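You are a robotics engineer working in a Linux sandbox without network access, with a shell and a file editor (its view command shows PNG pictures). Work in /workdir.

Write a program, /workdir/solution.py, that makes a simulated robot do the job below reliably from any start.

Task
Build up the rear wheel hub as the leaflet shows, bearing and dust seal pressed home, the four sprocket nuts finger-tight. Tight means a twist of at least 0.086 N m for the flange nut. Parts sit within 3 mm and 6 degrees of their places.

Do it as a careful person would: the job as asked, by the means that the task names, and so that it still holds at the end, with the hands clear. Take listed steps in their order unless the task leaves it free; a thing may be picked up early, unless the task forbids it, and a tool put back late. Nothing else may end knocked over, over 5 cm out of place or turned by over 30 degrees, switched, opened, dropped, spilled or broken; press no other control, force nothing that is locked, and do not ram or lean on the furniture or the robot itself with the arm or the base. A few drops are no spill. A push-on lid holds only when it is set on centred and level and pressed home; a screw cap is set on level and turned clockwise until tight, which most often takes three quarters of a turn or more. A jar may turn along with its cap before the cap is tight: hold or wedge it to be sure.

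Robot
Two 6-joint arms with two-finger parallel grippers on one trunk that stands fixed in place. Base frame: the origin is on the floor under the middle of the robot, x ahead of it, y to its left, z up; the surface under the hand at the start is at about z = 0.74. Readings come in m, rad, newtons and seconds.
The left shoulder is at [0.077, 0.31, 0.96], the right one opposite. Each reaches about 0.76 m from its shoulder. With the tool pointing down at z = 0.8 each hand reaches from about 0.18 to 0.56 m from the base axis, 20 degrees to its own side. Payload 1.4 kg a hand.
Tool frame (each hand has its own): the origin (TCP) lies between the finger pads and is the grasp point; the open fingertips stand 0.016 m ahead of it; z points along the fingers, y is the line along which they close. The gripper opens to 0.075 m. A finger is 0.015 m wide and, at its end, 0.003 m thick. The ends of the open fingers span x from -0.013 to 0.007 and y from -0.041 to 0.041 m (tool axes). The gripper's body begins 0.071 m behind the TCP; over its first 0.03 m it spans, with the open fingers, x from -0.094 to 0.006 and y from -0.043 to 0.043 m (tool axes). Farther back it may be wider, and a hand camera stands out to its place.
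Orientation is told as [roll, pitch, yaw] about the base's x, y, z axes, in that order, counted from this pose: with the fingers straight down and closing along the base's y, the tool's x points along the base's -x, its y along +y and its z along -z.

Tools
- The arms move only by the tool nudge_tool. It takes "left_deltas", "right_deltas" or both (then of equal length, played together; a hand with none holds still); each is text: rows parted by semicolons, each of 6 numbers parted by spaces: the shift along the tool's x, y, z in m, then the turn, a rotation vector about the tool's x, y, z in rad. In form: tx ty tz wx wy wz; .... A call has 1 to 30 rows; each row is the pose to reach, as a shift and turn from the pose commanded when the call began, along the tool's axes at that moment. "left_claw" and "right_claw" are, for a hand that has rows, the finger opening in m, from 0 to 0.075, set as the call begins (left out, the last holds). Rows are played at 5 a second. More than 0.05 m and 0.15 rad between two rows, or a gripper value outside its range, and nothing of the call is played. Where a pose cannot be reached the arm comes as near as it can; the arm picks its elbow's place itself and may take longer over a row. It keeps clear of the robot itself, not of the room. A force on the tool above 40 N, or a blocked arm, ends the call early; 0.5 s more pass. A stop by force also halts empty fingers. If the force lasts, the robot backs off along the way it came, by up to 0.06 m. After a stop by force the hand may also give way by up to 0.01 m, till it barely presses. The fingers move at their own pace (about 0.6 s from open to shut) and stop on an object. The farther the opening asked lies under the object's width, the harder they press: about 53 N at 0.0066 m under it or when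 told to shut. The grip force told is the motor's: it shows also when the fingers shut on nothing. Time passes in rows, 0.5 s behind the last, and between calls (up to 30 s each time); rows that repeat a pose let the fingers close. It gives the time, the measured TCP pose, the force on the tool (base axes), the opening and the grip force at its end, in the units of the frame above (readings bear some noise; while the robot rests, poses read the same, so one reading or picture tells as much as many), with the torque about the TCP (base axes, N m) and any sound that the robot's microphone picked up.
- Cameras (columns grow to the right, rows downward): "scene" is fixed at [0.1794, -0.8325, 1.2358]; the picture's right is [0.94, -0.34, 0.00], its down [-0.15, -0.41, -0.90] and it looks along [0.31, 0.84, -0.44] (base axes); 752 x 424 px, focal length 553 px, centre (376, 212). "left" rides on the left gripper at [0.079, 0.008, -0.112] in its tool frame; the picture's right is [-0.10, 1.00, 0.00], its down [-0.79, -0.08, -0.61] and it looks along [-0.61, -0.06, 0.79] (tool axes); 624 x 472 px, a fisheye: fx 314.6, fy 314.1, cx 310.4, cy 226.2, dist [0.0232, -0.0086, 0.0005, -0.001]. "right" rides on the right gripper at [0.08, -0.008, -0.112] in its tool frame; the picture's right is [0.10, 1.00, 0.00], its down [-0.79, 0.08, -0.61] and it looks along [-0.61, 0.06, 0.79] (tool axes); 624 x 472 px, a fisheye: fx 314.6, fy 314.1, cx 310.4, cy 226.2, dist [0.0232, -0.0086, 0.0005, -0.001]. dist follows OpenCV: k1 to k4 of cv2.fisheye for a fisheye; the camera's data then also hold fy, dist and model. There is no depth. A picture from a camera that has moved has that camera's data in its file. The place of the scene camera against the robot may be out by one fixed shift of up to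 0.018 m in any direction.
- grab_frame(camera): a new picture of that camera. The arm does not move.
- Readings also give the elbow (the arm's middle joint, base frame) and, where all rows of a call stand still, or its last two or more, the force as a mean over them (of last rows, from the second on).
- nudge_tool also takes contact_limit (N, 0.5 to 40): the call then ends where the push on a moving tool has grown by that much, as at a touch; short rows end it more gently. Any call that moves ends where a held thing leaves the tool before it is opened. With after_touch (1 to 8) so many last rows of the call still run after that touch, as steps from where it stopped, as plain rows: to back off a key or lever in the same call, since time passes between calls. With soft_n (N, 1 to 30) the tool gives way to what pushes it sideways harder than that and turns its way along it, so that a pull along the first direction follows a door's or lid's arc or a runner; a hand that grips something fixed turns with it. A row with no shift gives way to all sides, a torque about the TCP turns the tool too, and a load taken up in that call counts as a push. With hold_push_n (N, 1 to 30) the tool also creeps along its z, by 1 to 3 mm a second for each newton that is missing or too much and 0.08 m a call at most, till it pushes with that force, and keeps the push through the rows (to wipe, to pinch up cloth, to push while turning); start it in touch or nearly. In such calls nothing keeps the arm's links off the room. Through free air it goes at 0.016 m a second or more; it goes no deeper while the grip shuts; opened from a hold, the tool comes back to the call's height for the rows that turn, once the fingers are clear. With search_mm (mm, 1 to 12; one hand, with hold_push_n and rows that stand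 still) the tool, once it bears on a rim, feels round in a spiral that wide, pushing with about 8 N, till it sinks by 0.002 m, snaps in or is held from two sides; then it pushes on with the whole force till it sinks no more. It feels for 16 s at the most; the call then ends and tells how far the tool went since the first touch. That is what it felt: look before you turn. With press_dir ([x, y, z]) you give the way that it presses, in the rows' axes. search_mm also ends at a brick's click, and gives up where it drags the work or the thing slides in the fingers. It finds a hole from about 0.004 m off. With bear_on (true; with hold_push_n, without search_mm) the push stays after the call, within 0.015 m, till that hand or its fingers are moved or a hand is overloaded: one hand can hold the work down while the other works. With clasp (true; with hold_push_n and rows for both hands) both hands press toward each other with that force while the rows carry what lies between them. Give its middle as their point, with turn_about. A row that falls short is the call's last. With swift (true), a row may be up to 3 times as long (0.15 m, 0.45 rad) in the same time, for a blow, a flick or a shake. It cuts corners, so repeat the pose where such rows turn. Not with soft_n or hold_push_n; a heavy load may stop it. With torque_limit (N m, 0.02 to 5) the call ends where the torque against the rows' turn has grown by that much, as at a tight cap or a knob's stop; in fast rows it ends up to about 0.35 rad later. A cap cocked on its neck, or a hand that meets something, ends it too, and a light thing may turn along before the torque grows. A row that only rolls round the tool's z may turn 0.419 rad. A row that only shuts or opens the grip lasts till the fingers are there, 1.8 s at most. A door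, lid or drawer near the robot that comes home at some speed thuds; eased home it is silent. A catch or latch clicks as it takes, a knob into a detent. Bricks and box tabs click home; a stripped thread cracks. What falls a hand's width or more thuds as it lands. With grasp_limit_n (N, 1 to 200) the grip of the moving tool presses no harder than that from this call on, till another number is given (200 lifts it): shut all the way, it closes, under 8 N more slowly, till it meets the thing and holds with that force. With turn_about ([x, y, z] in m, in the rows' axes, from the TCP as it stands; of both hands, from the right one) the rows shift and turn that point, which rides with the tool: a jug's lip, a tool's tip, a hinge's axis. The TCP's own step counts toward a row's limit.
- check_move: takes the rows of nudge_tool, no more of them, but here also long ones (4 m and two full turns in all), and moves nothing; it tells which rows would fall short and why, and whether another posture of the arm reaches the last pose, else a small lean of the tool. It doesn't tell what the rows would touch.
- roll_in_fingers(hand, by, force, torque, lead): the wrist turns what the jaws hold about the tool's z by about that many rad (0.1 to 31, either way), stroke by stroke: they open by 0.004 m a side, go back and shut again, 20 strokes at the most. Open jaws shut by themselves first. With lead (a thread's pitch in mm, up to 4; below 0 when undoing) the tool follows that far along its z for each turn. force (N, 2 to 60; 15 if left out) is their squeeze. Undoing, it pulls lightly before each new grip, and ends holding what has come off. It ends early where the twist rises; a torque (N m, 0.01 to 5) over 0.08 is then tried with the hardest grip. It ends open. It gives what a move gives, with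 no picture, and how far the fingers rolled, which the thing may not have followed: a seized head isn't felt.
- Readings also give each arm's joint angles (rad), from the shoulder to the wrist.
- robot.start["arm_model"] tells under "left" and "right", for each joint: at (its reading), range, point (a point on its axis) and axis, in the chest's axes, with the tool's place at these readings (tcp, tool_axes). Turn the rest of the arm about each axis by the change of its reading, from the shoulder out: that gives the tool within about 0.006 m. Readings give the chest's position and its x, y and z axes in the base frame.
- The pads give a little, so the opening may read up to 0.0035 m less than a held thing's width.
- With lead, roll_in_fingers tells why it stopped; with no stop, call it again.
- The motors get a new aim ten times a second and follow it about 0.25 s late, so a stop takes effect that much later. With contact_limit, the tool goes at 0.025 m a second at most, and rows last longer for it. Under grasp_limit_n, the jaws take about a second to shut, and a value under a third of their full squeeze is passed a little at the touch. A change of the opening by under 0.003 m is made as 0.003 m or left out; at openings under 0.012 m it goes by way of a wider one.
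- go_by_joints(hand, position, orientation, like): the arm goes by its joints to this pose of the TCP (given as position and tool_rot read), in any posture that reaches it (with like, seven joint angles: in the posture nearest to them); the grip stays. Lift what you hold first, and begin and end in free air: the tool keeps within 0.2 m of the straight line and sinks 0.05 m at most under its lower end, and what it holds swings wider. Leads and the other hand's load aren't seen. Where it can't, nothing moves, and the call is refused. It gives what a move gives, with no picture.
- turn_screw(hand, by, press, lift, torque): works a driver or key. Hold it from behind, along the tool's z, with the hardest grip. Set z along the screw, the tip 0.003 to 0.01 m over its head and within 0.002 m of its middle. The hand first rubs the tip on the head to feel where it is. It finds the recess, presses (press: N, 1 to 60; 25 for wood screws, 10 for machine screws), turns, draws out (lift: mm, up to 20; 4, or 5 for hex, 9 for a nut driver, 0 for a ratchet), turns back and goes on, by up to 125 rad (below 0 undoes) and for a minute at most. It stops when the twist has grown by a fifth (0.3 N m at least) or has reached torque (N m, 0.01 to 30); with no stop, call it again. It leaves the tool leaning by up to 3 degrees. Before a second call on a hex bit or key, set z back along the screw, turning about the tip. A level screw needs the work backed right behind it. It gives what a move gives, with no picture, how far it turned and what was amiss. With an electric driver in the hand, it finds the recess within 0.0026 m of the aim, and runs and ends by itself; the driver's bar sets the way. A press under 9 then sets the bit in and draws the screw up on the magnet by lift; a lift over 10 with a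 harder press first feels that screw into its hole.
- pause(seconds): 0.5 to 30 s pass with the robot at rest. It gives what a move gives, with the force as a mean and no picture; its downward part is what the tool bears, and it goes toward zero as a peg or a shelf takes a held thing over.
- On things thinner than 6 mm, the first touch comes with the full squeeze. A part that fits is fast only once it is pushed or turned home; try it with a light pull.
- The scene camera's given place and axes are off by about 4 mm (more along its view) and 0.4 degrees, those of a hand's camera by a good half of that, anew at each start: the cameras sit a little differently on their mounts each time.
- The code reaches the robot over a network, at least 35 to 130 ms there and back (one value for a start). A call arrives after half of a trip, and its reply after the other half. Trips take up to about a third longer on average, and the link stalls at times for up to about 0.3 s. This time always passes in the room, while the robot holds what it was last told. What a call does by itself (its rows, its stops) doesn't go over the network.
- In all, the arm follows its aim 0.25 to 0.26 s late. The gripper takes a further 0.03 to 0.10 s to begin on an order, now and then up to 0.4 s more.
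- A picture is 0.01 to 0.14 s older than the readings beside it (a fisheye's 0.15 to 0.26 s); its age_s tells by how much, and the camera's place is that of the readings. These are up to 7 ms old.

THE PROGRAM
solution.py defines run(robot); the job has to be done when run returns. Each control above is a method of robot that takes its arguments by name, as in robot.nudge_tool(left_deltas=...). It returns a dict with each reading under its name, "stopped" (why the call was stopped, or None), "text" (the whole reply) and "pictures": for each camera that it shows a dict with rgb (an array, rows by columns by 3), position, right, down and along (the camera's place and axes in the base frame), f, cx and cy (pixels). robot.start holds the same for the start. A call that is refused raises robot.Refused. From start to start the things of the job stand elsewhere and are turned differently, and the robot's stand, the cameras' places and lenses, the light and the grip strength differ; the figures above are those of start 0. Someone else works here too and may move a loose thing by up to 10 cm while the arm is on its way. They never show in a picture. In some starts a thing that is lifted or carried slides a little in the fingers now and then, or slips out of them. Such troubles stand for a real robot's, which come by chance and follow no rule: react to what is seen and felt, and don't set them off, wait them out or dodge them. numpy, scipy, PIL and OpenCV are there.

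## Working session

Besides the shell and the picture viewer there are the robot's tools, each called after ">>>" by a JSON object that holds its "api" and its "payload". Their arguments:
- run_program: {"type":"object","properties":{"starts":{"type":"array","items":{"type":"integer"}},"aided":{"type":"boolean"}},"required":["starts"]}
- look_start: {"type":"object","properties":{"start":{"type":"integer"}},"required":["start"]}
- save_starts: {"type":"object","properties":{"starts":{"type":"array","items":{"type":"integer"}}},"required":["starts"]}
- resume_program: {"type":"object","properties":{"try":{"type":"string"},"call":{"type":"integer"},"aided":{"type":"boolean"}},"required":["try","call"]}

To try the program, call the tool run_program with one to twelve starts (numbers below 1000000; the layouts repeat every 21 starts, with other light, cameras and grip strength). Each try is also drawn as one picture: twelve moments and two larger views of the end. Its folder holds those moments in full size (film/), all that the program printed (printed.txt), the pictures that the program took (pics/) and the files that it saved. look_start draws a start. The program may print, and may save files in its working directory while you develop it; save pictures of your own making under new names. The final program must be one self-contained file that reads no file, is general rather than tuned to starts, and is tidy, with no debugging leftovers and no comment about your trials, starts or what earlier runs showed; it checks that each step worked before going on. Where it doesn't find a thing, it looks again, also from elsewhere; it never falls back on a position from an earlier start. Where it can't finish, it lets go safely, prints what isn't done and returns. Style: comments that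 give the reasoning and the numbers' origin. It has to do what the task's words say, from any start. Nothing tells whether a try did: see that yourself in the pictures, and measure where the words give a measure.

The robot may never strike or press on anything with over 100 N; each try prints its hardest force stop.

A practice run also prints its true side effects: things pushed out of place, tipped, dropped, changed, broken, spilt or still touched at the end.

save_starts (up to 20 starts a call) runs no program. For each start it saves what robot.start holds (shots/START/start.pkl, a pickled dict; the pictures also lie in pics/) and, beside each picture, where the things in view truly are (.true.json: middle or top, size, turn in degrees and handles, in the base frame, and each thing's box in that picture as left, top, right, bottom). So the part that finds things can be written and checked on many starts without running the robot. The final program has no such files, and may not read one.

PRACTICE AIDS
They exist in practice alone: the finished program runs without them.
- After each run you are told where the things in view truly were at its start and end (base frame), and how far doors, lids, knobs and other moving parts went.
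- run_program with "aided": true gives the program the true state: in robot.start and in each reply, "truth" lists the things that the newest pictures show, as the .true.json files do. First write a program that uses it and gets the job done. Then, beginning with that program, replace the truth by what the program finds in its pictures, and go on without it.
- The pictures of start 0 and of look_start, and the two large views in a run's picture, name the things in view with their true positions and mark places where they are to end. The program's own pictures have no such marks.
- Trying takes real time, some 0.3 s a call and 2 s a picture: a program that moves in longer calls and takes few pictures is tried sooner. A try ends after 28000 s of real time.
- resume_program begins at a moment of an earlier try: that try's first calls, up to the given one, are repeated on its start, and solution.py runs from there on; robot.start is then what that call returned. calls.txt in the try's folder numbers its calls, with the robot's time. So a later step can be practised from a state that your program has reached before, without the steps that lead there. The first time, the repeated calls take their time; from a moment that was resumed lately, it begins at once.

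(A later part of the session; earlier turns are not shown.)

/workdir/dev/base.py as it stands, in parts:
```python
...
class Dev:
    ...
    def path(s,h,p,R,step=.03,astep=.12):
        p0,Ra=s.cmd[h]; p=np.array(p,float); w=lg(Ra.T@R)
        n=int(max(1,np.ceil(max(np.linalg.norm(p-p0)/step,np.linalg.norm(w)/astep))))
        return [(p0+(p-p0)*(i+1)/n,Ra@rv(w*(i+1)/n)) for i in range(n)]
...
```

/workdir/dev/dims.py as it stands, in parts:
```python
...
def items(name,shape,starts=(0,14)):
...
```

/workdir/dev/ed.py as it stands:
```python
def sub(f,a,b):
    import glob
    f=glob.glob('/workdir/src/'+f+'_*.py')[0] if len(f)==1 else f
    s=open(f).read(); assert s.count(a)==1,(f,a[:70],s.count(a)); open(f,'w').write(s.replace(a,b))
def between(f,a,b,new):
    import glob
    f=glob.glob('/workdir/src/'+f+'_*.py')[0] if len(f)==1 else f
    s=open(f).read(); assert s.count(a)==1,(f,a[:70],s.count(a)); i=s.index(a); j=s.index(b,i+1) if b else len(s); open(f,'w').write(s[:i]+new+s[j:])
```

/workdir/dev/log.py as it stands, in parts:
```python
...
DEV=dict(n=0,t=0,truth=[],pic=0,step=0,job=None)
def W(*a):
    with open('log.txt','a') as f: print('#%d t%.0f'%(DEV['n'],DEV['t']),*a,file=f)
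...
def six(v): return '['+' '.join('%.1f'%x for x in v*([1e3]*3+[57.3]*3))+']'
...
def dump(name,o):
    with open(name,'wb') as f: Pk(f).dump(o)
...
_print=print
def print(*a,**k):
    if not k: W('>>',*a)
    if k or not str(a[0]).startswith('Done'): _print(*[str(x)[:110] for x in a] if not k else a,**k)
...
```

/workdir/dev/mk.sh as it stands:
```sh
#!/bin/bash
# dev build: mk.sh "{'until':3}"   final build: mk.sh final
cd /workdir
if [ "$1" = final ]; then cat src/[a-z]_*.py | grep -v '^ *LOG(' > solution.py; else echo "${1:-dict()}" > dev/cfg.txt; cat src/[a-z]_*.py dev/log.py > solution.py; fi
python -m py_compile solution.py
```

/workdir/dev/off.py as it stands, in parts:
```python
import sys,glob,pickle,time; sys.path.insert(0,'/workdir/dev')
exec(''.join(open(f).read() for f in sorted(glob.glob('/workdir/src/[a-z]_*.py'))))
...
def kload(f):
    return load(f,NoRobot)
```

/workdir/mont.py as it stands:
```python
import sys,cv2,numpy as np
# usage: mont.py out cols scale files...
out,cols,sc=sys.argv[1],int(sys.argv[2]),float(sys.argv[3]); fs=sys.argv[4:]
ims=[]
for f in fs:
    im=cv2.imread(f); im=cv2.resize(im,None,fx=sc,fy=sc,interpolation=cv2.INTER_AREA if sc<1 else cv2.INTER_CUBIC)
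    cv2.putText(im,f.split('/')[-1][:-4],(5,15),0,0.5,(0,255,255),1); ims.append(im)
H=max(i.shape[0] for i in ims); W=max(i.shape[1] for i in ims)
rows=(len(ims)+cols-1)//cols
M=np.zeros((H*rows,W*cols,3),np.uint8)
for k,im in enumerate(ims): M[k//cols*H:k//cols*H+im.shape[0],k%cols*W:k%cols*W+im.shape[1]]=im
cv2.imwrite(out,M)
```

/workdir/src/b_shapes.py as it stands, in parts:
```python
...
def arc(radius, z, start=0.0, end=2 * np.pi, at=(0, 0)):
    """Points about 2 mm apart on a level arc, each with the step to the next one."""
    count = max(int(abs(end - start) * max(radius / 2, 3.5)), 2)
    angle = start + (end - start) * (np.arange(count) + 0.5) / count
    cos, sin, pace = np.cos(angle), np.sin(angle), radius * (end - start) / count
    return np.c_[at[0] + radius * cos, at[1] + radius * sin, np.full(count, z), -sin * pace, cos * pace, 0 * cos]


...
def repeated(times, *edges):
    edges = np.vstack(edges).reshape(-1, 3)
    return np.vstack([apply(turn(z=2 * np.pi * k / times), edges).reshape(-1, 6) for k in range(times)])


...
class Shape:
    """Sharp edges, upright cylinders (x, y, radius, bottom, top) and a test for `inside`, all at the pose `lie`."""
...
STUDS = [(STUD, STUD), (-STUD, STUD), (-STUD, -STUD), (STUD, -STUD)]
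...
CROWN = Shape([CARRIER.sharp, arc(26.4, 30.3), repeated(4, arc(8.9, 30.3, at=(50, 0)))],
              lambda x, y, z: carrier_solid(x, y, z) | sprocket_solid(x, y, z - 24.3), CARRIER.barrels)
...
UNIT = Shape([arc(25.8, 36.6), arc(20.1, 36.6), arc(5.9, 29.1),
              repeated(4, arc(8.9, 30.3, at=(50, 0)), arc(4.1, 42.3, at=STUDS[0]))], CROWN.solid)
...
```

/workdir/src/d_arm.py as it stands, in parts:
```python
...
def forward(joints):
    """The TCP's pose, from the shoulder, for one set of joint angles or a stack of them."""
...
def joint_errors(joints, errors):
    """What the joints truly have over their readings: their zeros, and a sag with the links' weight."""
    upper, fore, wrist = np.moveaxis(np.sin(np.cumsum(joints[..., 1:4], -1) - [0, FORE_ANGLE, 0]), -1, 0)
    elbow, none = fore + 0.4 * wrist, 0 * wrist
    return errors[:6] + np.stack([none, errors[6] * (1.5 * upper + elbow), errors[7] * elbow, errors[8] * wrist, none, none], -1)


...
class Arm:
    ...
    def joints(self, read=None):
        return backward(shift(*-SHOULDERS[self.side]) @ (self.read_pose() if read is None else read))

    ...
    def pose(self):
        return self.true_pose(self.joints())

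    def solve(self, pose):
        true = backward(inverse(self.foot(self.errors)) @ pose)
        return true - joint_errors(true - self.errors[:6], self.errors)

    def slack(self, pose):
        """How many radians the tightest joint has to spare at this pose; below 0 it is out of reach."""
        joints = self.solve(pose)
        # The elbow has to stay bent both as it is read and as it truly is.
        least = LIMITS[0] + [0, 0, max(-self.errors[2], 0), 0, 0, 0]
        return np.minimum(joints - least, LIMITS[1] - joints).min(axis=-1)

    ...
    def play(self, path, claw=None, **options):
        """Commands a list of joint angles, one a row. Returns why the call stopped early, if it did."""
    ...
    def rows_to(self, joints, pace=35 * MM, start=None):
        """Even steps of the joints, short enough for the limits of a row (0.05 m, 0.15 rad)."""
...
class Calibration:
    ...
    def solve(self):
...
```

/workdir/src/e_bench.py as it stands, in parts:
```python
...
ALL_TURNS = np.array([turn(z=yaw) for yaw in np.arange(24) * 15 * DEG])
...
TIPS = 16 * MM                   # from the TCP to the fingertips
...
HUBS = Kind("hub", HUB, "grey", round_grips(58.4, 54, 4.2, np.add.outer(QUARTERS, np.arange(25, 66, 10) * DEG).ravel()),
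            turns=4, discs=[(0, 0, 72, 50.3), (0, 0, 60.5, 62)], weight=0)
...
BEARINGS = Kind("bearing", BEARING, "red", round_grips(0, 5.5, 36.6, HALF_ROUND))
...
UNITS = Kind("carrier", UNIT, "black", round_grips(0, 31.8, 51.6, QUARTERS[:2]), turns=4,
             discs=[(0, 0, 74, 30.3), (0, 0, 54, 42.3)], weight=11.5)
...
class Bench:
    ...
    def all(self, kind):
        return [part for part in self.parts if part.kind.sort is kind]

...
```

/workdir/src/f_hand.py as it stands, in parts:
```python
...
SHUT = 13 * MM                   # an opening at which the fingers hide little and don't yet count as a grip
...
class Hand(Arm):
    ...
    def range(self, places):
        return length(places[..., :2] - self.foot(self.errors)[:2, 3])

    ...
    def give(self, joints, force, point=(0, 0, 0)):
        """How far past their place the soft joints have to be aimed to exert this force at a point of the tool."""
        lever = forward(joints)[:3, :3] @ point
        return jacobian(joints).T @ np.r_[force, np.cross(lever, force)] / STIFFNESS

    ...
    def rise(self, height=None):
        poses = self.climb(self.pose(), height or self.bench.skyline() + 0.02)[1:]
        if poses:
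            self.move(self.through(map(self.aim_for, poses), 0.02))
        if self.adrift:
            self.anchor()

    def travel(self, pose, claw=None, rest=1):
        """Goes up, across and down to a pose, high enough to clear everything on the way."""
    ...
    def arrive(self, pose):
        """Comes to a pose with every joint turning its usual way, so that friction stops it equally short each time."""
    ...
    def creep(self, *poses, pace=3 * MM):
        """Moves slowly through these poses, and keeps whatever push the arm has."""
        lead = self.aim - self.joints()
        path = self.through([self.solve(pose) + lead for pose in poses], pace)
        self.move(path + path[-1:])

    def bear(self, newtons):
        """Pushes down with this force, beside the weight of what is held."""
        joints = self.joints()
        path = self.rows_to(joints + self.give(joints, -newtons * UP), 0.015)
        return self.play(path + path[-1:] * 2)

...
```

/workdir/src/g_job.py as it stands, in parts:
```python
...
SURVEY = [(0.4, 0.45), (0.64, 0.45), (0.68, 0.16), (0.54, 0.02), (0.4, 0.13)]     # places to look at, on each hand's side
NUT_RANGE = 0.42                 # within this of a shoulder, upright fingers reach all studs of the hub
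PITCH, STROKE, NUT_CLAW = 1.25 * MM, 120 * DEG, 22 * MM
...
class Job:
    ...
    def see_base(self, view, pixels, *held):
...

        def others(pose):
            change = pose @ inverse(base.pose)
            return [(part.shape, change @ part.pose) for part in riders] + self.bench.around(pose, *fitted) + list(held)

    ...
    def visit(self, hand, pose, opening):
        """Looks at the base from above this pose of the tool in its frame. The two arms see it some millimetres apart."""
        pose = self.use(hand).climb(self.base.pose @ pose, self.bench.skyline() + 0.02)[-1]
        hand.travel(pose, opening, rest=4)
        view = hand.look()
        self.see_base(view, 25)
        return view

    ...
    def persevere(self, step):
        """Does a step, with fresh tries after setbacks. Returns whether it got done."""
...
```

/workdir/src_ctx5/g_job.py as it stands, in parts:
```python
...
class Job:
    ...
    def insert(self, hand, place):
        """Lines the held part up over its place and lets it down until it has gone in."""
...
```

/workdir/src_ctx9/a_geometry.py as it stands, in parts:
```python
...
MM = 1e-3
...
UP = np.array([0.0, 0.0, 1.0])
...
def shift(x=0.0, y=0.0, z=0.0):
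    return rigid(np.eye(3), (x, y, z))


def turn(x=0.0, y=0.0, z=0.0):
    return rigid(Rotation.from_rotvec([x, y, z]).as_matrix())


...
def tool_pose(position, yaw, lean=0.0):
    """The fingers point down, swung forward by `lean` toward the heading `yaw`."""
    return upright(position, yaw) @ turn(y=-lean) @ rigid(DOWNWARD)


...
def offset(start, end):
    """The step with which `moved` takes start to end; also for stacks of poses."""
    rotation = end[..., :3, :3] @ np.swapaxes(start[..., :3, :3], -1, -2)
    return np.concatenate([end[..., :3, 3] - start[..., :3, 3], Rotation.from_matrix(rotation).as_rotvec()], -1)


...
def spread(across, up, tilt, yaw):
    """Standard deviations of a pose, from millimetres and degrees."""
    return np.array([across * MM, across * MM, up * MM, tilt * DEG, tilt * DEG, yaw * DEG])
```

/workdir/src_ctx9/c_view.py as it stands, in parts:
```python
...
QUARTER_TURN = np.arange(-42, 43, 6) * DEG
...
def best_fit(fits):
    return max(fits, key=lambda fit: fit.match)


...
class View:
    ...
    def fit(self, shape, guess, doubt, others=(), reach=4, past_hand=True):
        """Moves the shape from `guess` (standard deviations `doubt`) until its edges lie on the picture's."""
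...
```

```bash
cd /workdir; cut -c1-150 runs/048_start52/log.txt | head -150; ls runs/048_start52/d | head -80
```

```text
#884 t0 >> start POP
#885 t1943 ferry carrier right lean 0.00 cost 0.29 [382.4 -85.6] -> [440.0 -440.0]
#894 t1960 miss [0.1 0.5 0.8 0.1 0.1 -0.0]
#896 t1962 grip w51.5 m 0.69 off [0.6 -0.5 0.7 0.1 -0.9 0.0]
#908 t1983 height bearing -0.2 tilt 1.2 m 0.65 TRUE-est [-0.4 0.2 0.2] h12
#912 t1990   said: heard: snap
#913 t1992 press 4 True [0.9 0.7 0.8 0.2 -0.5 -0.2]
#915 t1993 tips 0.9819
#920 t1999 height bearing -0.1 tilt 1.1 m 0.71 TRUE-est [-0.2 0.1 0.1] h12
#920 t1999 fetch carrier right lean 0.00 cost 0.02 [441.1 -441.1] -> [383.4 -87.5]
#926 t2010 sight carrier m 0.74 moved [-0.0 1.3 3.1 0.0 0.0 -0.2] z 3.1
#928 t2012 sight carrier m 0.68 moved [-0.1 -0.3 3.3 0.0 0.0 -0.1] z 3.3
#930 t2014 sight carrier m 0.68 moved [0.2 0.3 2.9 0.0 0.0 0.2] z 2.9
#930 t2014 miss [-0.1 0.2 0.0 -0.1 0.2 0.5]
#932 t2017 grip w51.5 m 0.70 off [0.7 0.8 0.3 0.9 -0.0 0.4]
#936 t2025   base m 0.38 [-9.6 -2.1 -1.9 -0.6 2.1 0.5]
#936 t2025 >> Setback: the hub isn't where it was
#952 t2054 patch carrier [440.0 -485.0] s 0.37 m 0.74
#952 t2054 find carrier [ 0.441 -0.483] []
#952 t2054 fetch carrier right lean 0.00 cost 0.02 [441.1 -482.2] -> [383.1 -86.6]
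#957 t2066 sight carrier m 0.73 moved [0.3 0.8 3.5 0.0 0.0 -0.0] z 3.5
#959 t2068 sight carrier m 0.68 moved [0.4 -0.2 3.5 0.0 0.0 0.0] z 3.5
#961 t2070 sight carrier m 0.65 moved [0.3 -0.1 3.4 0.0 0.0 0.1] z 3.4
#961 t2070 miss [-0.8 -0.8 -0.4 -0.5 0.5 0.3]
#963 t2072 grip w51.5 m 0.68 off [-1.0 0.8 0.2 -0.2 1.3 0.2]
#967 t2081   base m 0.39 [-0.0 -1.3 -0.7 0.0 -0.2 -0.0]
#967 t2081 >> Setback: the hub isn't where it was
#983 t2108 patch carrier [440.0 -442.5] s 0.38 m 0.76
#983 t2108 find carrier [ 0.441 -0.442] []
#983 t2108 fetch carrier right lean 0.00 cost 0.08 [441.4 -441.7] -> [383.9 -87.5]
#988 t2119 sight carrier m 0.71 moved [0.7 0.6 2.7 0.0 0.0 0.3] z 2.7
#990 t2121 sight carrier m 0.69 moved [-0.3 -0.3 3.0 0.0 0.0 0.0] z 3.0
#992 t2123 sight carrier m 0.68 moved [-0.0 -0.0 2.7 0.0 0.0 -0.1] z 2.7
#992 t2123 miss [0.5 -1.2 0.1 -0.1 -0.2 -0.0]
#994 t2126 grip w51.5 m 0.71 off [-1.0 0.3 0.4 0.3 0.5 -0.0]
#998 t2134   base m 0.41 [-0.2 -0.9 0.1 0.0 -0.2 -0.1]
#998 t2134 gauge [-0.4 -0.4 75.2 -0.0 0.3 0.2] m 0.70 0.41 w51.5 TRUE-est [1.1 -0.4 -2.2] h43
#1000 t2136   base m 0.46 [-0.3 -0.6 -1.2 0.2 -0.2 0.1]
#1000 t2136 gauge [0.7 0.5 68.3 0.1 0.2 -0.1] m 0.68 0.46 w51.5 TRUE-est [-0.0 -1.6 -3.3] h43
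#1002 t2139   base m 0.45 [-0.4 0.2 1.2 -0.0 0.1 0.0]
#1002 t2139 gauge [0.3 -0.2 65.2 0.0 -0.0 0.1] m 0.70 0.45 w51.5 TRUE-est [-0.2 -0.9 -3.2] h44
#1005 t2143   base m 0.44 [0.4 0.4 -0.8 -0.1 -0.2 -0.0]
#1005 t2143 gauge [0.4 0.9 46.1 0.6 0.6 0.0] m 0.68 0.44 w51.5 TRUE-est [-0.5 -1.9 -1.1] h42
#1010 t2149   base m 0.46 [-0.3 0.2 -1.6 0.0 0.1 -0.0]
#1010 t2149 height carrier 2.5 tilt 1.0 m 0.70 TRUE-est [-0.5 -1.1 -3.0] h41
#1010 t2149 >> secured True [('rear wheel h', [0.38, -0.09, 0.771], 39.0), ('sprocket car', [0.379, -0.091, 0.806], -142.0), ('rear hub lea', [0.789, 
#1010 t2149 CHECKPOINT 21
#1018 t2161 static 4 True [-0.3 1.1 2.1 0.1 -0.2 -0.2]
#1019 t2163 static 10 True [-0.7 1.5 1.7 0.2 -0.2 -0.1]
#1020 t2164 static 16 True [-0.6 1.6 1.0 -0.2 -0.3 -0.2]
#1021 t2165 static 22 True [-0.9 2.0 0.4 -0.1 -0.4 -0.1]
#1022 t2166 static 28 True [-1.6 1.8 -0.6 -0.2 -0.3 -0.1]
#1023 t2167 static 31 True [-3.1 0.6 -2.6 -0.3 0.1 -0.1]
#1026 t2172 >> static 31 quiet
#1035 t2183 side (1, 0) 3 True [2.1 0.4 1.2 -0.0 -0.3 -0.4]
#1036 t2184 side (1, 0) 6 True [2.9 0.5 1.3 -0.0 -0.6 -0.5]
#1037 t2186   said: heard: pop
#1037 t2186 side (1, 0) 9 False [6.0 0.4 1.1 -0.1 -1.4 -0.3]
#1040 t2189 >> side (1, 0) 9 POP
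#1041 t2190 ferry carrier right lean 0.00 cost 0.24 [382.2 -88.1] -> [440.0 -440.0]
#1049 t2199 miss [-0.5 -0.5 0.7 -0.3 0.4 -0.1]
#1051 t2201 grip w51.5 m 0.68 off [-0.9 0.5 0.7 0.8 0.5 0.1]
#1063 t2222 height bearing -0.3 tilt 0.9 m 0.68 TRUE-est [-0.3 0.4 0.3] h12
#1068 t2230 press 4 False [0.3 0.5 0.4 0.2 -0.2 -0.1]
#1069 t2231   said: heard: snap
#1069 t2231 press 10 True [0.0 0.2 -0.1 0.3 -0.5 -0.1]
#1071 t2232 tips 1.138
#1076 t2238 height bearing -0.3 tilt 0.9 m 0.71 TRUE-est [-0.2 0.0 0.3] h12
#1076 t2238 fetch carrier right lean 0.00 cost 0.02 [441.2 -441.4] -> [383.3 -86.9]
#1082 t2249 sight carrier m 0.69 moved [0.6 0.2 2.8 0.0 0.0 -0.1] z 2.8
#1084 t2251 sight carrier m 0.65 moved [-0.1 -0.1 3.2 0.0 0.0 -0.0] z 3.2
#1086 t2254 sight carrier m 0.68 moved [-0.1 -0.1 2.8 0.0 0.0 -0.1] z 2.8
#1086 t2254 miss [-0.4 -0.9 0.0 -0.0 -0.0 -0.3]
#1088 t2256 grip w51.5 m 0.67 off [-0.3 0.3 0.3 0.5 -0.1 0.0]
#1092 t2264 gauge [-2.2 -1.6 77.3 -0.1 0.7 0.2] m 0.67 0.51 w51.5 TRUE-est [-0.3 0.6 -4.3] h44
#1094 t2266   base m 0.40 [0.1 -0.9 0.7 0.1 -0.0 0.0]
#1094 t2266 >> Setback: the hub isn't where it was
#1110 t2295 patch carrier [460.0 -482.5] s 0.37 m 0.70
#1110 t2295 find carrier [ 0.461 -0.48 ] []
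#1110 t2295 fetch carrier right lean 0.00 cost 0.02 [461.7 -480.9] -> [383.4 -87.1]
#1115 t2307 sight carrier m 0.68 moved [0.8 0.0 3.6 0.0 0.0 0.3] z 3.6
#1117 t2309 sight carrier m 0.65 moved [-0.5 0.7 3.2 0.0 0.0 -0.1] z 3.2
#1119 t2311 sight carrier m 0.66 moved [0.3 -0.0 3.4 0.0 0.0 -0.1] z 3.4
#1119 t2311 miss [-1.1 -0.5 -0.4 -0.2 0.2 0.2]
#1121 t2314 grip w51.5 m 0.68 off [0.1 1.0 0.2 -0.1 -0.1 0.2]
#1125 t2322   base m 0.42 [-8.1 -3.7 -2.6 -1.1 1.6 0.3]
#1125 t2322 gauge [-3.5 -3.6 76.1 -1.8 0.5 -0.2] m 0.70 0.42 w51.5 TRUE-est [-6.4 -3.9 -4.9] h42
#1127 t2325   base m 0.37 [-4.7 -0.8 1.8 0.9 -0.4 -0.3]
#1127 t2325 >> Setback: the hub isn't where it was
#1141 t2348   base m 0.79 [7.0 4.1 2.6 1.0 -1.7 -0.2]
#1143 t2354 patch carrier [442.5 -522.5] s 0.38 m 0.69
#1143 t2354 find carrier [ 0.442 -0.521] []
#1143 t2354 fetch carrier right lean 0.00 cost 0.02 [442.0 -520.8] -> [383.2 -87.0]
#1148 t2367 sight carrier m 0.67 moved [-0.5 0.1 3.8 0.0 0.0 0.2] z 3.8
#1150 t2369 sight carrier m 0.65 moved [0.9 0.1 3.8 0.0 0.0 -0.0] z 3.8
#1152 t2371 sight carrier m 0.65 moved [-1.0 0.1 3.3 0.0 0.0 -0.0] z 3.3
#1152 t2371 miss [-2.4 -1.2 -0.4 0.1 -0.0 -0.2]
#1154 t2373 sight carrier m 0.67 moved [0.7 -0.8 3.8 0.0 0.0 -0.1] z 3.8
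#1154 t2373 miss [-0.5 -2.5 -0.3 -0.2 0.1 -0.3]
#1156 t2376 sight carrier m 0.65 moved [0.2 0.1 3.7 0.0 0.0 0.0] z 3.7
#1156 t2376 miss [-1.2 0.9 -0.5 -0.1 0.3 0.0]
#1158 t2378 grip w51.5 m 0.66 off [0.3 2.1 0.3 0.1 -0.4 0.5]
#1162 t2387   base m 0.49 [-1.8 0.3 -0.6 -0.2 -0.2 0.0]
#1162 t2387 gauge [-2.6 1.5 75.5 0.4 -0.1 -0.2] m 0.66 0.49 w51.5 TRUE-est [0.5 -0.1 -2.5] h42
#1164 t2389   base m 0.42 [-0.9 -0.9 -1.1 -0.2 0.3 -0.0]
#1164 t2389 gauge [0.2 0.0 68.3 -0.4 0.3 0.4] m 0.68 0.42 w51.5 TRUE-est [-1.2 -1.4 -4.3] h44
#1167 t2394   base m 0.38 [-4.4 -0.2 0.2 -0.1 0.7 0.1]
#1167 t2394 >> Setback: the hub isn't where it was
#1183 t2423 patch carrier [440.0 -482.5] s 0.37 m 0.68
#1183 t2423 find carrier [ 0.441 -0.481] []
#1183 t2423 fetch carrier right lean 0.00 cost 0.02 [441.7 -480.8] -> [383.4 -87.1]
#1188 t2435 sight carrier m 0.67 moved [-0.0 0.4 3.3 0.0 0.0 0.2] z 3.3
#1190 t2437 sight carrier m 0.66 moved [0.2 -0.1 3.3 0.0 0.0 -0.0] z 3.3
#1192 t2439 sight carrier m 0.67 moved [-0.1 0.0 3.2 0.0 0.0 -0.0] z 3.2
#1192 t2439 miss [-1.7 -0.1 -0.1 0.1 0.4 0.0]
#1194 t2441 sight carrier m 0.66 moved [-0.1 -0.0 3.2 0.0 0.0 0.1] z 3.2
#1194 t2441 miss [-1.3 -0.7 -0.3 -0.2 0.3 0.2]
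#1196 t2443 grip w51.5 m 0.68 off [0.3 1.3 0.2 0.0 -0.5 0.2]
#1200 t2452   base m 0.00 [0.0 0.0 -0.6 -0.1 -0.2 0.0]
#1200 t2452 >> Setback: the hub isn't where it was
#1216 t2480 patch carrier [442.5 -442.5] s 0.38 m 0.71
#1216 t2480 find carrier [ 0.443 -0.441] []
#1216 t2480 fetch carrier right lean 0.00 cost 0.08 [442.0 -441.8] -> [383.6 -87.2]
#1221 t2491 sight carrier m 0.70 moved [0.4 0.5 3.0 0.0 0.0 0.2] z 3.0
#1223 t2493 sight carrier m 0.64 moved [-0.1 -0.1 2.8 0.0 0.0 0.0] z 2.8
#1225 t2495 sight carrier m 0.62 moved [0.1 -0.1 2.8 0.0 0.0 0.1] z 2.8
#1225 t2495 miss [-1.8 -0.2 0.3 -0.3 0.5 0.2]
#1227 t2497 sight carrier m 0.64 moved [-0.2 0.3 2.6 0.0 0.0 0.0] z 2.6
#1227 t2497 miss [-1.4 0.5 0.2 -0.2 0.2 -0.0]
#1229 t2500 grip w51.5 m 0.61 off [-0.0 0.4 0.5 0.6 -0.2 0.4]
#1233 t2508   base m 0.38 [0.2 -1.4 -0.1 -0.2 -0.1 0.0]
#1233 t2508 >> Setback: the hub isn't where it was
#1249 t2537 patch carrier [462.5 -485.0] s 0.37 m 0.67
#1249 t2537 find carrier [ 0.461 -0.481] []
#1249 t2537 fetch carrier right lean 0.00 cost 0.08 [461.3 -482.0] -> [383.4 -87.1]
#1254 t2549 sight carrier m 0.67 moved [0.6 -0.1 2.9 0.0 0.0 0.2] z 2.9
#1256 t2551 sight carrier m 0.62 moved [-0.1 0.5 2.6 0.0 0.0 0.0] z 2.6
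#1258 t2553 sight carrier m 0.62 moved [0.2 -0.3 3.1 0.0 0.0 0.0] z 3.1
#1258 t2553 miss [-1.6 -1.3 0.0 -0.3 0.5 0.0]
#1260 t2555 sight carrier m 0.60 moved [-0.2 -0.2 2.9 0.0 0.0 -0.0] z 2.9
#1260 t2555 miss [-1.5 -0.8 0.0 -0.2 0.3 0.1]
#1262 t2558 grip w51.5 m 0.60 off [-1.5 -0.4 0.0 -0.5 -0.2 -0.1]
#1266 t2566   base m 0.00 [0.0 0.0 -0.7 -0.1 -0.2 0.0]
#1266 t2566 >> Setback: the hub isn't where it was
#1282 t2596 patch carrier [440.0 -522.5] s 0.37 m 0.70
#1282 t2596 find carrier [ 0.439 -0.52 ] []
#1282 t2596 fetch carrier right lean 0.00 cost 0.09 [439.7 -520.7] -> [383.5 -87.1]
#1287 t2608 sight carrier m 0.69 moved [0.9 -0.2 3.6 0.0 0.0 0.2] z 3.6
#1289 t2610 sight carrier m 0.65 moved [0.3 0.2 3.7 0.0 0.0 0.0] z 3.7
#1291 t2612 sight carrier m 0.66 moved [-0.3 -0.0 3.9 0.0 0.0 0.0] z 3.9
0890_sight.jpg
0892_sight.jpg
0894_sight.jpg
0896_grip.jpg
0908_height.jpg
0920_height.jpg
0926_sight.jpg
0928_sight.jpg
0930_sight.jpg
0932_grip.jpg
0936_base.jpg
0957_sight.jpg
0959_sight.jpg
0961_sight.jpg
0963_grip.jpg
0967_base.jpg
0988_sight.jpg
0990_sight.jpg
0992_sight.jpg
0994_grip.jpg
0998_base.jpg
0998_gauge.jpg
1000_base.jpg
1000_gauge.jpg
1002_base.jpg
1002_gauge.jpg
1005_base.jpg
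1005_gauge.jpg
1010_base.jpg
1010_height.jpg
1045_sight.jpg
1047_sight.jpg
1049_sight.jpg
1051_grip.jpg
1063_height.jpg
1076_height.jpg
1082_sight.jpg
1084_sight.jpg
1086_sight.jpg
1088_grip.jpg
1092_gauge.jpg
1094_base.jpg
1115_sight.jpg
1117_sight.jpg
1119_sight.jpg
1121_grip.jpg
1125_base.jpg
1125_gauge.jpg
1127_base.jpg
1141_base.jpg
1148_sight.jpg
1150_sight.jpg
1152_sight.jpg
1154_sight.jpg
1156_sight.jpg
1158_grip.jpg
1162_base.jpg
1162_gauge.jpg
1164_base.jpg
1164_gauge.jpg
1167_base.jpg
1188_sight.jpg
1190_sight.jpg
1192_sight.jpg
1194_sight.jpg
1196_grip.jpg
1200_base.jpg
1221_sight.jpg
1223_sight.jpg
1225_sight.jpg
1227_sight.jpg
1229_grip.jpg
1233_base.jpg
1254_sight.jpg
1256_sight.jpg
1258_sight.jpg
1260_sight.jpg
1262_grip.jpg
1266_base.jpg
1287_sight.jpg
```

```bash
cd /workdir
python mont.py v/m.png 3 1.0 runs/048_start52/d/{0930_sight,0932_grip,0936_base,1002_gauge,1005_gauge,1010_height}.jpg
```

```text
(no output)
```

View /workdir/v/m.png

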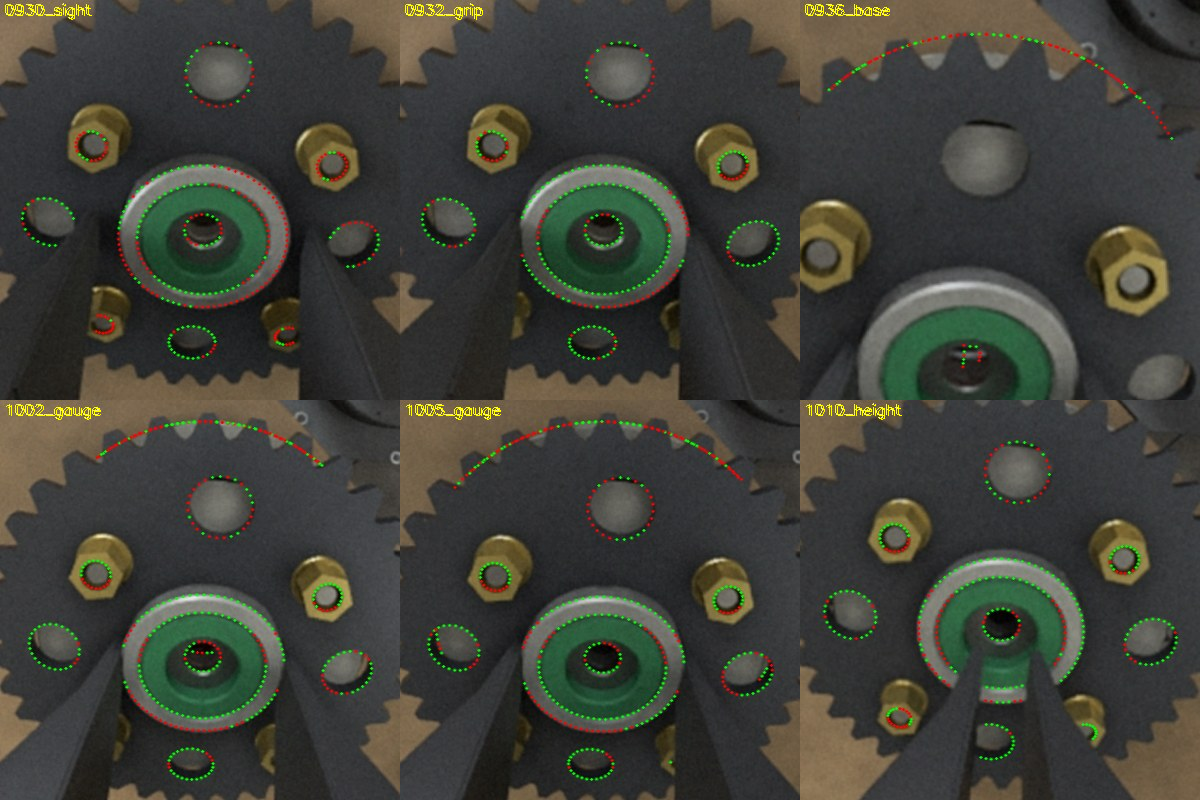

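```bash
cd /workdir && cat > /tmp/t2.py <<'E'
import sys; sys.path.insert(0,'/workdir/dev')
from off import *
boss=[arc(25.8,36.6),arc(20.1,36.6)]; hole=[arc(5.9,29.1)]; big=[repeated(4,arc(8.9,30.3,at=(50,0)))]; nut=[repeated(4,arc(4.1,42.3,at=STUDS[0]))]; stud=[repeated(4,arc(2.9,41,at=STUDS[0]))]
V={'all':boss+hole+big+nut,'nonut':boss+hole+big,'big':big,'boss':boss,'in+big':boss[1:]+big,'in+big+stud':boss[1:]+big+stud,'all stud':boss+hole+big+stud,'26':[arc(26,35.8),arc(20.1,36.6)]+big, 'out':boss[:1]+big,'19.8':[arc(26,35.8),arc(19.8,36.6)]+big+stud}
fs=sorted(glob.glob('/workdir/runs/048_start52/k/*_gauge.pkl'))[:14]+glob.glob('/workdir/runs/048_start52/k/1010_height.pkl')
for name,E in V.items():
    S=Shape(E,CROWN.solid); dz=[];ms=[]
    for f in fs:
        K=kload(f); v=K['view']; P=K['fit'].pose if 'fit' in K else K['part'].pose if 0 else None
        T=[t for t in K['truth'] if 'carrier' in t['name']]
        if not T: continue
        if P is None: P=K['base'].pose@shift(z=.0455); P=best_fit(v.fit(S,P@turn(z=y),spread(2,3,1,5)) for y in QUARTER_TURN).pose
        for _ in range(2): ft=v.fit(S,P,spread(2,4,1,3)); P=ft.pose
        dz.append(P[2,3]-(T[0]['centre'][2]-.0205)); ms.append(ft.match)
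    print(name,'dz %.1f sd %.1f m %.2f'%(np.mean(dz)*1e3,np.std(dz)*1e3,np.mean(ms)),'last %.1f %.2f'%(dz[-1]*1e3,ms[-1]))
E
python /tmp/t2.py
```

```text
all dz 2.1 sd 0.6 m 0.69 last 1.1 0.70
nonut dz 2.2 sd 0.6 m 0.70 last 1.2 0.71
big dz 1.9 sd 1.2 m 0.76 last -1.9 0.58
boss dz 2.8 sd 0.5 m 0.83 last 2.2 0.83
in+big dz 2.0 sd 0.6 m 0.71 last 0.6 0.71
in+big+stud dz 2.0 sd 0.6 m 0.70 last 0.7 0.68
all stud dz 2.1 sd 0.6 m 0.69 last 1.2 0.70
26 dz 1.9 sd 0.6 m 0.58 last 0.8 0.61
out dz 2.1 sd 0.6 m 0.69 last 0.9 0.74
19.8 dz 2.1 sd 0.6 m 0.58 last 0.9 0.60
```

```bash
cd /workdir && python - <<'E'
import sys; sys.path.insert(0,'dev')
from ed import *
sub('g','''
        def others(pose):
''','''        if UNIT in [shape for shape, _ in held] + [part.shape for part in riders]:
            return               # It covers the hub.

        def others(pose):
''')
sub('f','''        lever = forward(joints)[:3, :3] @ point
''','''        joints = joints + joint_errors(joints, self.errors)
        lever = forward(joints)[:3, :3] @ point
''')
E
cat > dev/y7.py <<'E'
try:
    B=job.bench; hub=B.all(HUBS)[0]; bea=B.all(BEARINGS)[0]
    for p in B.parts: p.fast=p.fitted
    bea.fast=False
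    for h in job.hands: h.hear=B.hear
    def tr(*names): return [(t['name'][:5],t['centre'],t['yaw']) for t in DEV['truth'] if any(n in t['name'] for n in names)]
    def ck(n):
        r=job.hands[0].readings; r.pop('pictures',None); dump('ck%d.pkl'%n,dict(job=job,n=DEV['n'],step=n)); W('CHECKPOINT',n)
    def mend(tag):
        print(tag,'POP' if not bea.fast else 'quiet')
        if not bea.fast:
            ok=job.persevere(job.secure_bearing); W('secured',ok,tr('carrier')); assert ok
    mend('start'); ck(21)
    def at(hand,lean):
        poses=np.array([shift(z=35.5*MM)@spin@tool_pose((0,0,0),0,lean)@shift(x=-5.5*MM*(lean>0),z=-TIPS) for spin in ALL_TURNS])
        J=hand.solve(job.base.pose@poses); pose=poses[(abs(J[:,4:]).sum(1)+9*(hand.slack(job.base.pose@poses)<0)).argmin()]
        job.visit(hand,pose,SHUT); P=job.base.pose@pose
        hand.travel(shift(z=.015)@P,.028,rest=0); return P
    def off(hand): hand.bear(2); hand.bear(0); hand.rise()
    hand=job.hands[1]
    for lean in (0,.17,0,.17):
        P=at(hand,lean)
        for f in (6,10,14,18,22,22):
            hand.arrive(shift(z=5*MM)@P); j=hand.solve(P); aim=j+hand.give(j,-f*UP)
            s=hand.play(hand.rows_to(aim,.049)+[aim]*2); W('knock',lean,f,len(hand.rows_to(j,.049)),bea.fast,six(offset(P,hand.pose())))
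            hand.bear(2)
            if s or not bea.fast: break
        off(hand); mend('lean %.2f knock %d'%(lean,f))
    ck(22)
except Exception: _print(traceback.format_exc()[-700:]); W(traceback.format_exc())
E
dev/mk.sh "dict(exp='y7.py',resume='/workdir/runs/045_start52/ck15.pkl')"
```

```text
(no output)
```

>>> {"api": "resume_program", "payload": {"try": "045_start52", "call": 884, "aided": true}}

```text
start 52: the program ran to its end; ended at 2442 s after 350 calls; force stops 0; side effects: none; picture: runs/049_start52/film.png
truly, at the start (base frame, m): rear wheel hub middle [0.542, -0.06, 0.771], turned 41.0 degrees; black distance tube middle [0.428, 0.109, 0.757], turned 77.0 degrees; rubber damper middle [0.546, 0.214, 0.751], turned 106.0 degrees; rubber damper middle [0.36, 0.316, 0.751], turned -164.0 degrees; rubber damper middle [0.497, 0.113, 0.751], turned 130.0 degrees; rubber damper middle [0.653, 0.266, 0.751], turned -169.0 degrees; sprocket carrier middle [0.399, -0.262, 0.761], turned 166.0 degrees; chain sprocket middle [0.598, -0.271, 0.752], turned -70.0 degrees; silver axle collar middle [0.375, 0.135, 0.751], turned 44.0 degrees; wheel bearing middle [0.367, -0.127, 0.746], turned -58.0 degrees; green dust seal middle [0.517, 0.334, 0.744], turned -63.0 degrees; flange nut middle [0.447, -0.473, 0.746], turned 53.0 degrees; flange nut middle [0.494, -0.415, 0.746], turned 69.0 degrees; flange nut middle [0.364, 0.005, 0.746], turned -97.0 degrees; flange nut middle [0.569, -0.47, 0.746], turned -3.0 degrees
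truly, at the end (base frame, m): rear wheel hub middle [0.38, -0.09, 0.771], turned 39.0 degrees; sprocket carrier middle [0.38, -0.089, 0.806], turned -51.0 degrees; chain sprocket middle [0.38, -0.09, 0.813], turned 129.0 degrees; silver axle collar middle [0.375, 0.135, 0.751], turned 44.0 degrees; wheel bearing middle [0.38, -0.09, 0.796], turned -66.0 degrees; green dust seal middle [0.38, -0.089, 0.819], turned 90.0 degrees; flange nut middle [0.376, -0.134, 0.822], turned -115.0 degrees; flange nut middle [0.385, -0.045, 0.822], turned -100.0 degrees; flange nut middle [0.425, -0.094, 0.822], turned -43.0 degrees; flange nut middle [0.336, -0.085, 0.822], turned -152.0 degrees; rear hub leaflet middle [0.789, -0.075, 0.873], turned -90.0 degrees
start POP
lean 0.00 knock 18 POP
lean 0.17 knock 22 quiet
lean 0.00 knock 18 POP
lean 0.17 knock 22 POP
```

```bash
cd /workdir; grep -E "knock|secured|heard|Setback|gauge|height" runs/049_start52/log.txt | cut -c1-130 | head -70
```

```text
#910 t1985 height bearing -0.3 tilt 0.8 m 0.72 TRUE-est [-0.4 0.2 0.3] h12
#916 t1995   said: heard: snap
#923 t2002 height bearing -0.2 tilt 1.4 m 0.66 TRUE-est [-0.2 0.0 0.2] h12
#939 t2029 gauge [0.4 -0.8 76.5 -0.5 0.0 -0.1] m 0.70 0.79 w51.5 TRUE-est [1.5 0.6 -2.5] h43
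#941 t2031 gauge [1.3 -1.2 68.4 0.0 -0.1 0.1] m 0.69 0.79 w51.5 TRUE-est [0.5 0.9 -2.4] h42
#943 t2033 gauge [-0.8 -0.9 68.3 0.0 0.2 -0.2] m 0.72 0.79 w51.5 TRUE-est [0.7 0.7 -1.3] h42
#945 t2035 gauge [-0.3 -0.1 67.6 -0.0 0.2 -0.0] m 0.71 0.79 w51.5 TRUE-est [0.6 0.7 -2.6] h43
#948 t2039 gauge [-0.7 0.3 45.2 0.1 -0.1 -0.1] m 0.71 0.79 w51.5 TRUE-est [-0.9 0.8 -0.2] h41
#953 t2045 height carrier 1.1 tilt 0.7 m 0.70 TRUE-est [-0.0 0.4 -1.6] h41
#953 t2045 secured True [('sproc', [0.38, -0.089, 0.806], -51.0)]
#960 t2054 knock 0 6 1 True [0.6 -0.3 1.8 0.1 -0.1 -0.0]
#963 t2058 knock 0 10 1 True [-0.2 0.5 1.4 0.1 -0.1 0.2]
#966 t2063 knock 0 14 1 True [-0.3 -0.1 0.8 0.2 -0.2 -0.0]
#969 t2067   said: heard: pop
#969 t2067 knock 0 18 1 False [-1.1 -0.3 0.6 0.0 0.3 0.2]
#973 t2072 >> lean 0.00 knock 18 POP
#996 t2105 height bearing -0.4 tilt 1.0 m 0.72 TRUE-est [-0.2 0.2 0.4] h12
#1002 t2114   said: heard: snap
#1009 t2122 height bearing -0.3 tilt 0.8 m 0.71 TRUE-est [-0.2 0.1 0.3] h12
#1025 t2148 gauge [2.1 -2.2 73.0 -0.6 -0.4 -0.3] m 0.69 0.80 w51.5 TRUE-est [0.7 0.6 -3.0] h43
#1027 t2150 gauge [-0.8 -0.0 70.0 0.3 0.1 0.2] m 0.68 0.80 w51.5 TRUE-est [0.1 0.5 -2.0] h42
#1029 t2152 gauge [-0.0 -0.2 67.0 -0.1 0.2 -0.2] m 0.68 0.80 w51.5 TRUE-est [0.9 -0.2 -2.0] h43
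#1032 t2156 gauge [-0.7 0.7 45.5 0.2 0.0 -0.2] m 0.69 0.80 w51.5 TRUE-est [-1.1 1.1 -0.5] h41
#1037 t2162 height carrier 1.0 tilt 0.6 m 0.73 TRUE-est [-0.2 0.7 -1.5] h41
#1037 t2162 secured True [('sproc', [0.38, -0.089, 0.806], -51.0)]
#1044 t2171 knock 0.17 6 1 True [0.6 -1.3 1.3 0.1 -0.1 0.0]
#1047 t2175 knock 0.17 10 1 True [-0.8 -1.2 1.0 -0.1 -0.1 0.3]
#1050 t2180 knock 0.17 14 1 True [-0.6 -1.8 0.4 -0.3 0.1 -0.0]
#1053 t2185 knock 0.17 18 2 True [-1.4 -1.8 0.3 -0.0 0.1 0.2]
#1056 t2190 knock 0.17 22 2 True [-2.3 -2.0 -0.6 -0.3 0.2 0.1]
#1059 t2195 knock 0.17 22 2 True [-1.3 -2.3 0.1 -0.4 0.2 0.0]
#1063 t2201 >> lean 0.17 knock 22 quiet
#1070 t2209 knock 0 6 1 True [-0.0 0.2 1.5 0.4 0.0 0.0]
#1073 t2214 knock 0 10 1 True [0.2 0.3 1.4 0.2 -0.1 0.1]
#1076 t2218 knock 0 14 1 True [-0.0 0.4 1.1 0.3 0.1 0.0]
#1079 t2223   said: heard: pop
#1079 t2223 knock 0 18 1 False [0.4 0.0 0.4 0.3 0.2 0.0]
#1083 t2228 >> lean 0.00 knock 18 POP
#1106 t2260 height bearing -0.2 tilt 1.2 m 0.68 TRUE-est [-0.2 0.4 0.2] h12
#1112 t2270   said: heard: snap
#1119 t2277 height bearing -0.2 tilt 0.6 m 0.70 TRUE-est [-0.3 0.1 0.2] h12
#1135 t2304 gauge [1.4 -1.1 74.7 -0.1 -0.1 0.1] m 0.66 0.80 w51.5 TRUE-est [0.5 0.0 -2.8] h43
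#1137 t2306 gauge [-0.2 0.1 68.9 0.0 0.1 -0.0] m 0.66 0.80 w51.5 TRUE-est [0.5 0.9 -2.9] h43
#1140 t2310 gauge [-1.1 1.0 45.4 0.2 0.1 -0.2] m 0.68 0.80 w51.5 TRUE-est [-1.6 1.1 -0.4] h41
#1145 t2316 height carrier 1.1 tilt 0.8 m 0.67 TRUE-est [-0.5 0.7 -1.6] h41
#1145 t2316 secured True [('sproc', [0.38, -0.089, 0.806], -51.0)]
#1152 t2325 knock 0.17 6 1 True [0.5 -1.3 1.3 0.1 -0.2 -0.1]
#1155 t2330 knock 0.17 10 1 True [0.1 -0.8 1.2 -0.0 -0.1 0.0]
#1158 t2334 knock 0.17 14 1 True [-1.1 -1.1 0.7 -0.0 0.1 0.0]
#1161 t2339 knock 0.17 18 2 True [-0.9 -1.8 0.5 -0.1 0.0 -0.1]
#1164 t2344   said: heard: pop
#1164 t2344 knock 0.17 22 2 False [-2.4 -2.9 -0.7 -0.3 0.6 -0.1]
#1168 t2349 >> lean 0.17 knock 22 POP
#1191 t2382 height bearing -0.5 tilt 0.6 m 0.69 TRUE-est [-0.1 0.1 0.5] h12
#1197 t2391   said: heard: snap
#1204 t2399 height bearing -0.4 tilt 0.9 m 0.75 TRUE-est [-0.3 0.3 0.4] h12
#1220 t2426 gauge [1.8 -1.9 72.3 -0.2 -0.4 -0.0] m 0.67 0.80 w51.5 TRUE-est [1.3 0.7 -2.3] h43
#1222 t2428 gauge [-0.7 -0.8 69.5 -0.1 0.2 -0.1] m 0.68 0.80 w51.5 TRUE-est [0.7 -0.0 -2.5] h44
#1224 t2430 gauge [-0.8 -1.3 68.5 -0.2 0.3 0.2] m 0.67 0.80 w51.5 TRUE-est [0.9 -0.5 -2.5] h43
#1226 t2432 gauge [-0.6 -0.2 67.9 -0.0 0.4 0.1] m 0.67 0.80 w51.5 TRUE-est [1.4 0.5 -2.9] h44
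#1229 t2436 gauge [-0.7 0.2 45.5 0.3 0.0 -0.0] m 0.68 0.80 w51.5 TRUE-est [-0.9 0.7 -0.5] h42
#1234 t2442 height carrier 0.8 tilt 0.7 m 0.67 TRUE-est [0.1 0.7 -1.3] h41
#1234 t2442 secured True [('sproc', [0.38, -0.089, 0.806], -51.0)]
```

```bash
cd /workdir
cat > dev/y8.py <<'E'
try:
    B=job.bench; hub=B.all(HUBS)[0]; bea=B.all(BEARINGS)[0]
    for p in B.parts: p.fast=p.fitted
    bea.fast=False
    for h in job.hands: h.hear=B.hear
    def at(hand,lean,x=0,y=0,z=35.5,op=.028):
        poses=np.array([shift(x*MM,y*MM,z*MM)@spin@tool_pose((0,0,0),0,lean)@shift(x=-5.5*MM*(lean>0),z=-TIPS) for spin in ALL_TURNS])
        J=hand.solve(job.base.pose@poses); pose=poses[(abs(J[:,4:]).sum(1)+9*(hand.slack(job.base.pose@poses)<0)).argmin()]
        job.visit(hand,pose,SHUT); P=job.base.pose@pose
        hand.travel(shift(z=.015)@P,op,rest=0); return P
    def off(hand): hand.bear(2); hand.bear(0); hand.rise()
    hand=job.hands[1]; out=[]
    def say(tag):
        out.append('%s:%s'%(tag,'F' if bea.fast else 'o'))
    def flush(): _print(' '.join(out)); out.clear()
    P=at(hand,0); hand.arrive(shift(z=5*MM)@P); hand.creep(shift(z=-2*MM)@P)
    for f in (10,20,30): hand.bear(f); say('static%d'%f)
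    hand.bear(2); flush()
    for f in (6,10,10,14,14,16,18,18,14,14,10):
        hand.arrive(shift(z=5*MM)@P); j=hand.solve(P); aim=j+hand.give(j,-f*UP)
        hand.play(hand.rows_to(aim,.049)+[aim]*2); say('k%d'%f); hand.bear(2); say('')
    flush()
    for down in (12,24):
        hand.arrive(shift(z=5*MM)@P); hand.creep(shift(z=-2*MM)@P); hand.bear(down); j=hand.joints()
        for d in ((1,0),(0,1)):
            for f in (4,-4,7,-7,10,-10,7,-7,4,-4,0):
                hand.play([j+hand.give(j,np.array([d[0]*f,d[1]*f,-down*1.]))]*3); say('%s%d'%('xy'[d[1]],f))
        hand.bear(2); say('down%d'%down); flush()
    off(hand)
    for x,y in ((23,0),(-23,0),(0,40)):
        P=at(hand,0,x,y,36.6 if y==0 else 30.3,.013); hand.arrive(shift(z=5*MM)@P); hand.creep(shift(z=-2*MM)@P)
        for f in (10,20,30): hand.bear(f); say('(%d,%d)%d'%(x,y,f))
        off(hand); say('off')
    flush()
except Exception: _print(traceback.format_exc()[-700:]); W(traceback.format_exc())
E
dev/mk.sh "dict(exp='y8.py',resume='/workdir/runs/045_start52/ck15.pkl')"
```

```text
(no output)
```

>>> {"api": "resume_program", "payload": {"try": "045_start52", "call": 884, "aided": true}}

```text
start 52: the program ran to its end; ended at 2025 s after 50 calls; force stops 0; side effects: rh seal is still touched; picture: runs/050_start52/film.png
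truly, at the start (base frame, m): rear wheel hub middle [0.542, -0.06, 0.771], turned 41.0 degrees; black distance tube middle [0.428, 0.109, 0.757], turned 77.0 degrees; rubber damper middle [0.546, 0.214, 0.751], turned 106.0 degrees; rubber damper middle [0.36, 0.316, 0.751], turned -164.0 degrees; rubber damper middle [0.497, 0.113, 0.751], turned 130.0 degrees; rubber damper middle [0.653, 0.266, 0.751], turned -169.0 degrees; sprocket carrier middle [0.399, -0.262, 0.761], turned 166.0 degrees; chain sprocket middle [0.598, -0.271, 0.752], turned -70.0 degrees; silver axle collar middle [0.375, 0.135, 0.751], turned 44.0 degrees; wheel bearing middle [0.367, -0.127, 0.746], turned -58.0 degrees; green dust seal middle [0.517, 0.334, 0.744], turned -63.0 degrees; flange nut middle [0.447, -0.473, 0.746], turned 53.0 degrees; flange nut middle [0.494, -0.415, 0.746], turned 69.0 degrees; flange nut middle [0.364, 0.005, 0.746], turned -97.0 degrees; flange nut middle [0.569, -0.47, 0.746], turned -3.0 degrees
truly, at the end (base frame, m): rear wheel hub middle [0.38, -0.09, 0.771], turned 39.0 degrees; sprocket carrier middle [0.379, -0.089, 0.805], turned -142.0 degrees; chain sprocket middle [0.379, -0.089, 0.813], turned 38.0 degrees; silver axle collar middle [0.375, 0.135, 0.751], turned 44.0 degrees; wheel bearing middle [0.38, -0.09, 0.796], turned -66.0 degrees; green dust seal middle [0.379, -0.089, 0.819], turned -1.0 degrees; flange nut middle [0.335, -0.084, 0.822], turned 154.0 degrees; flange nut middle [0.424, -0.095, 0.822], turned 169.0 degrees; flange nut middle [0.374, -0.134, 0.822], turned -134.0 degrees; flange nut middle [0.385, -0.045, 0.822], turned 117.0 degrees; rear hub leaflet middle [0.789, -0.075, 0.873], turned -90.0 degrees
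static10:o static20:o static30:o
k6:o :o k10:o :o k10:o :o k14:o :o k14:o :o k16:o :o k18:o :o k18:o :o k14:o :o k14:o :o k10:o :o
Traceback (most recent call last):
  File "<string>", line 27, in <module>
  File "solution.py", line 576, in play
    reply = self.robot.nudge_tool(**options)
  File "solution.py", line 2027, in f
    try: r=getattr(s.robot,k)(**a)
           ~~~~~~~~~~~~~~~~~~^^^^^
Refused: row 1 steps farther than a row can; nothing moved
```

```bash
cd /workdir && python - <<'E'
import sys; sys.path.insert(0,'dev')
from ed import *
sub('dev/y8.py',"hand.play([j+hand.give(j,np.array([d[0]*f,d[1]*f,-down*1.]))]*3)","p=hand.rows_to(j+hand.give(j,np.array([d[0]*f,d[1]*f,-down*1.])),.03); hand.play(p+p[-1:])")
sub('dev/y8.py',"for f in (6,10,10,14,14,16,18,18,14,14,10):","for f in ():")
sub('dev/y8.py',"(4,-4,7,-7,10,-10,7,-7,4,-4,0)","(4,-4,6,-6,9,-9,6,-6,4,-4,0)")
E
```

```text
(no output)
```

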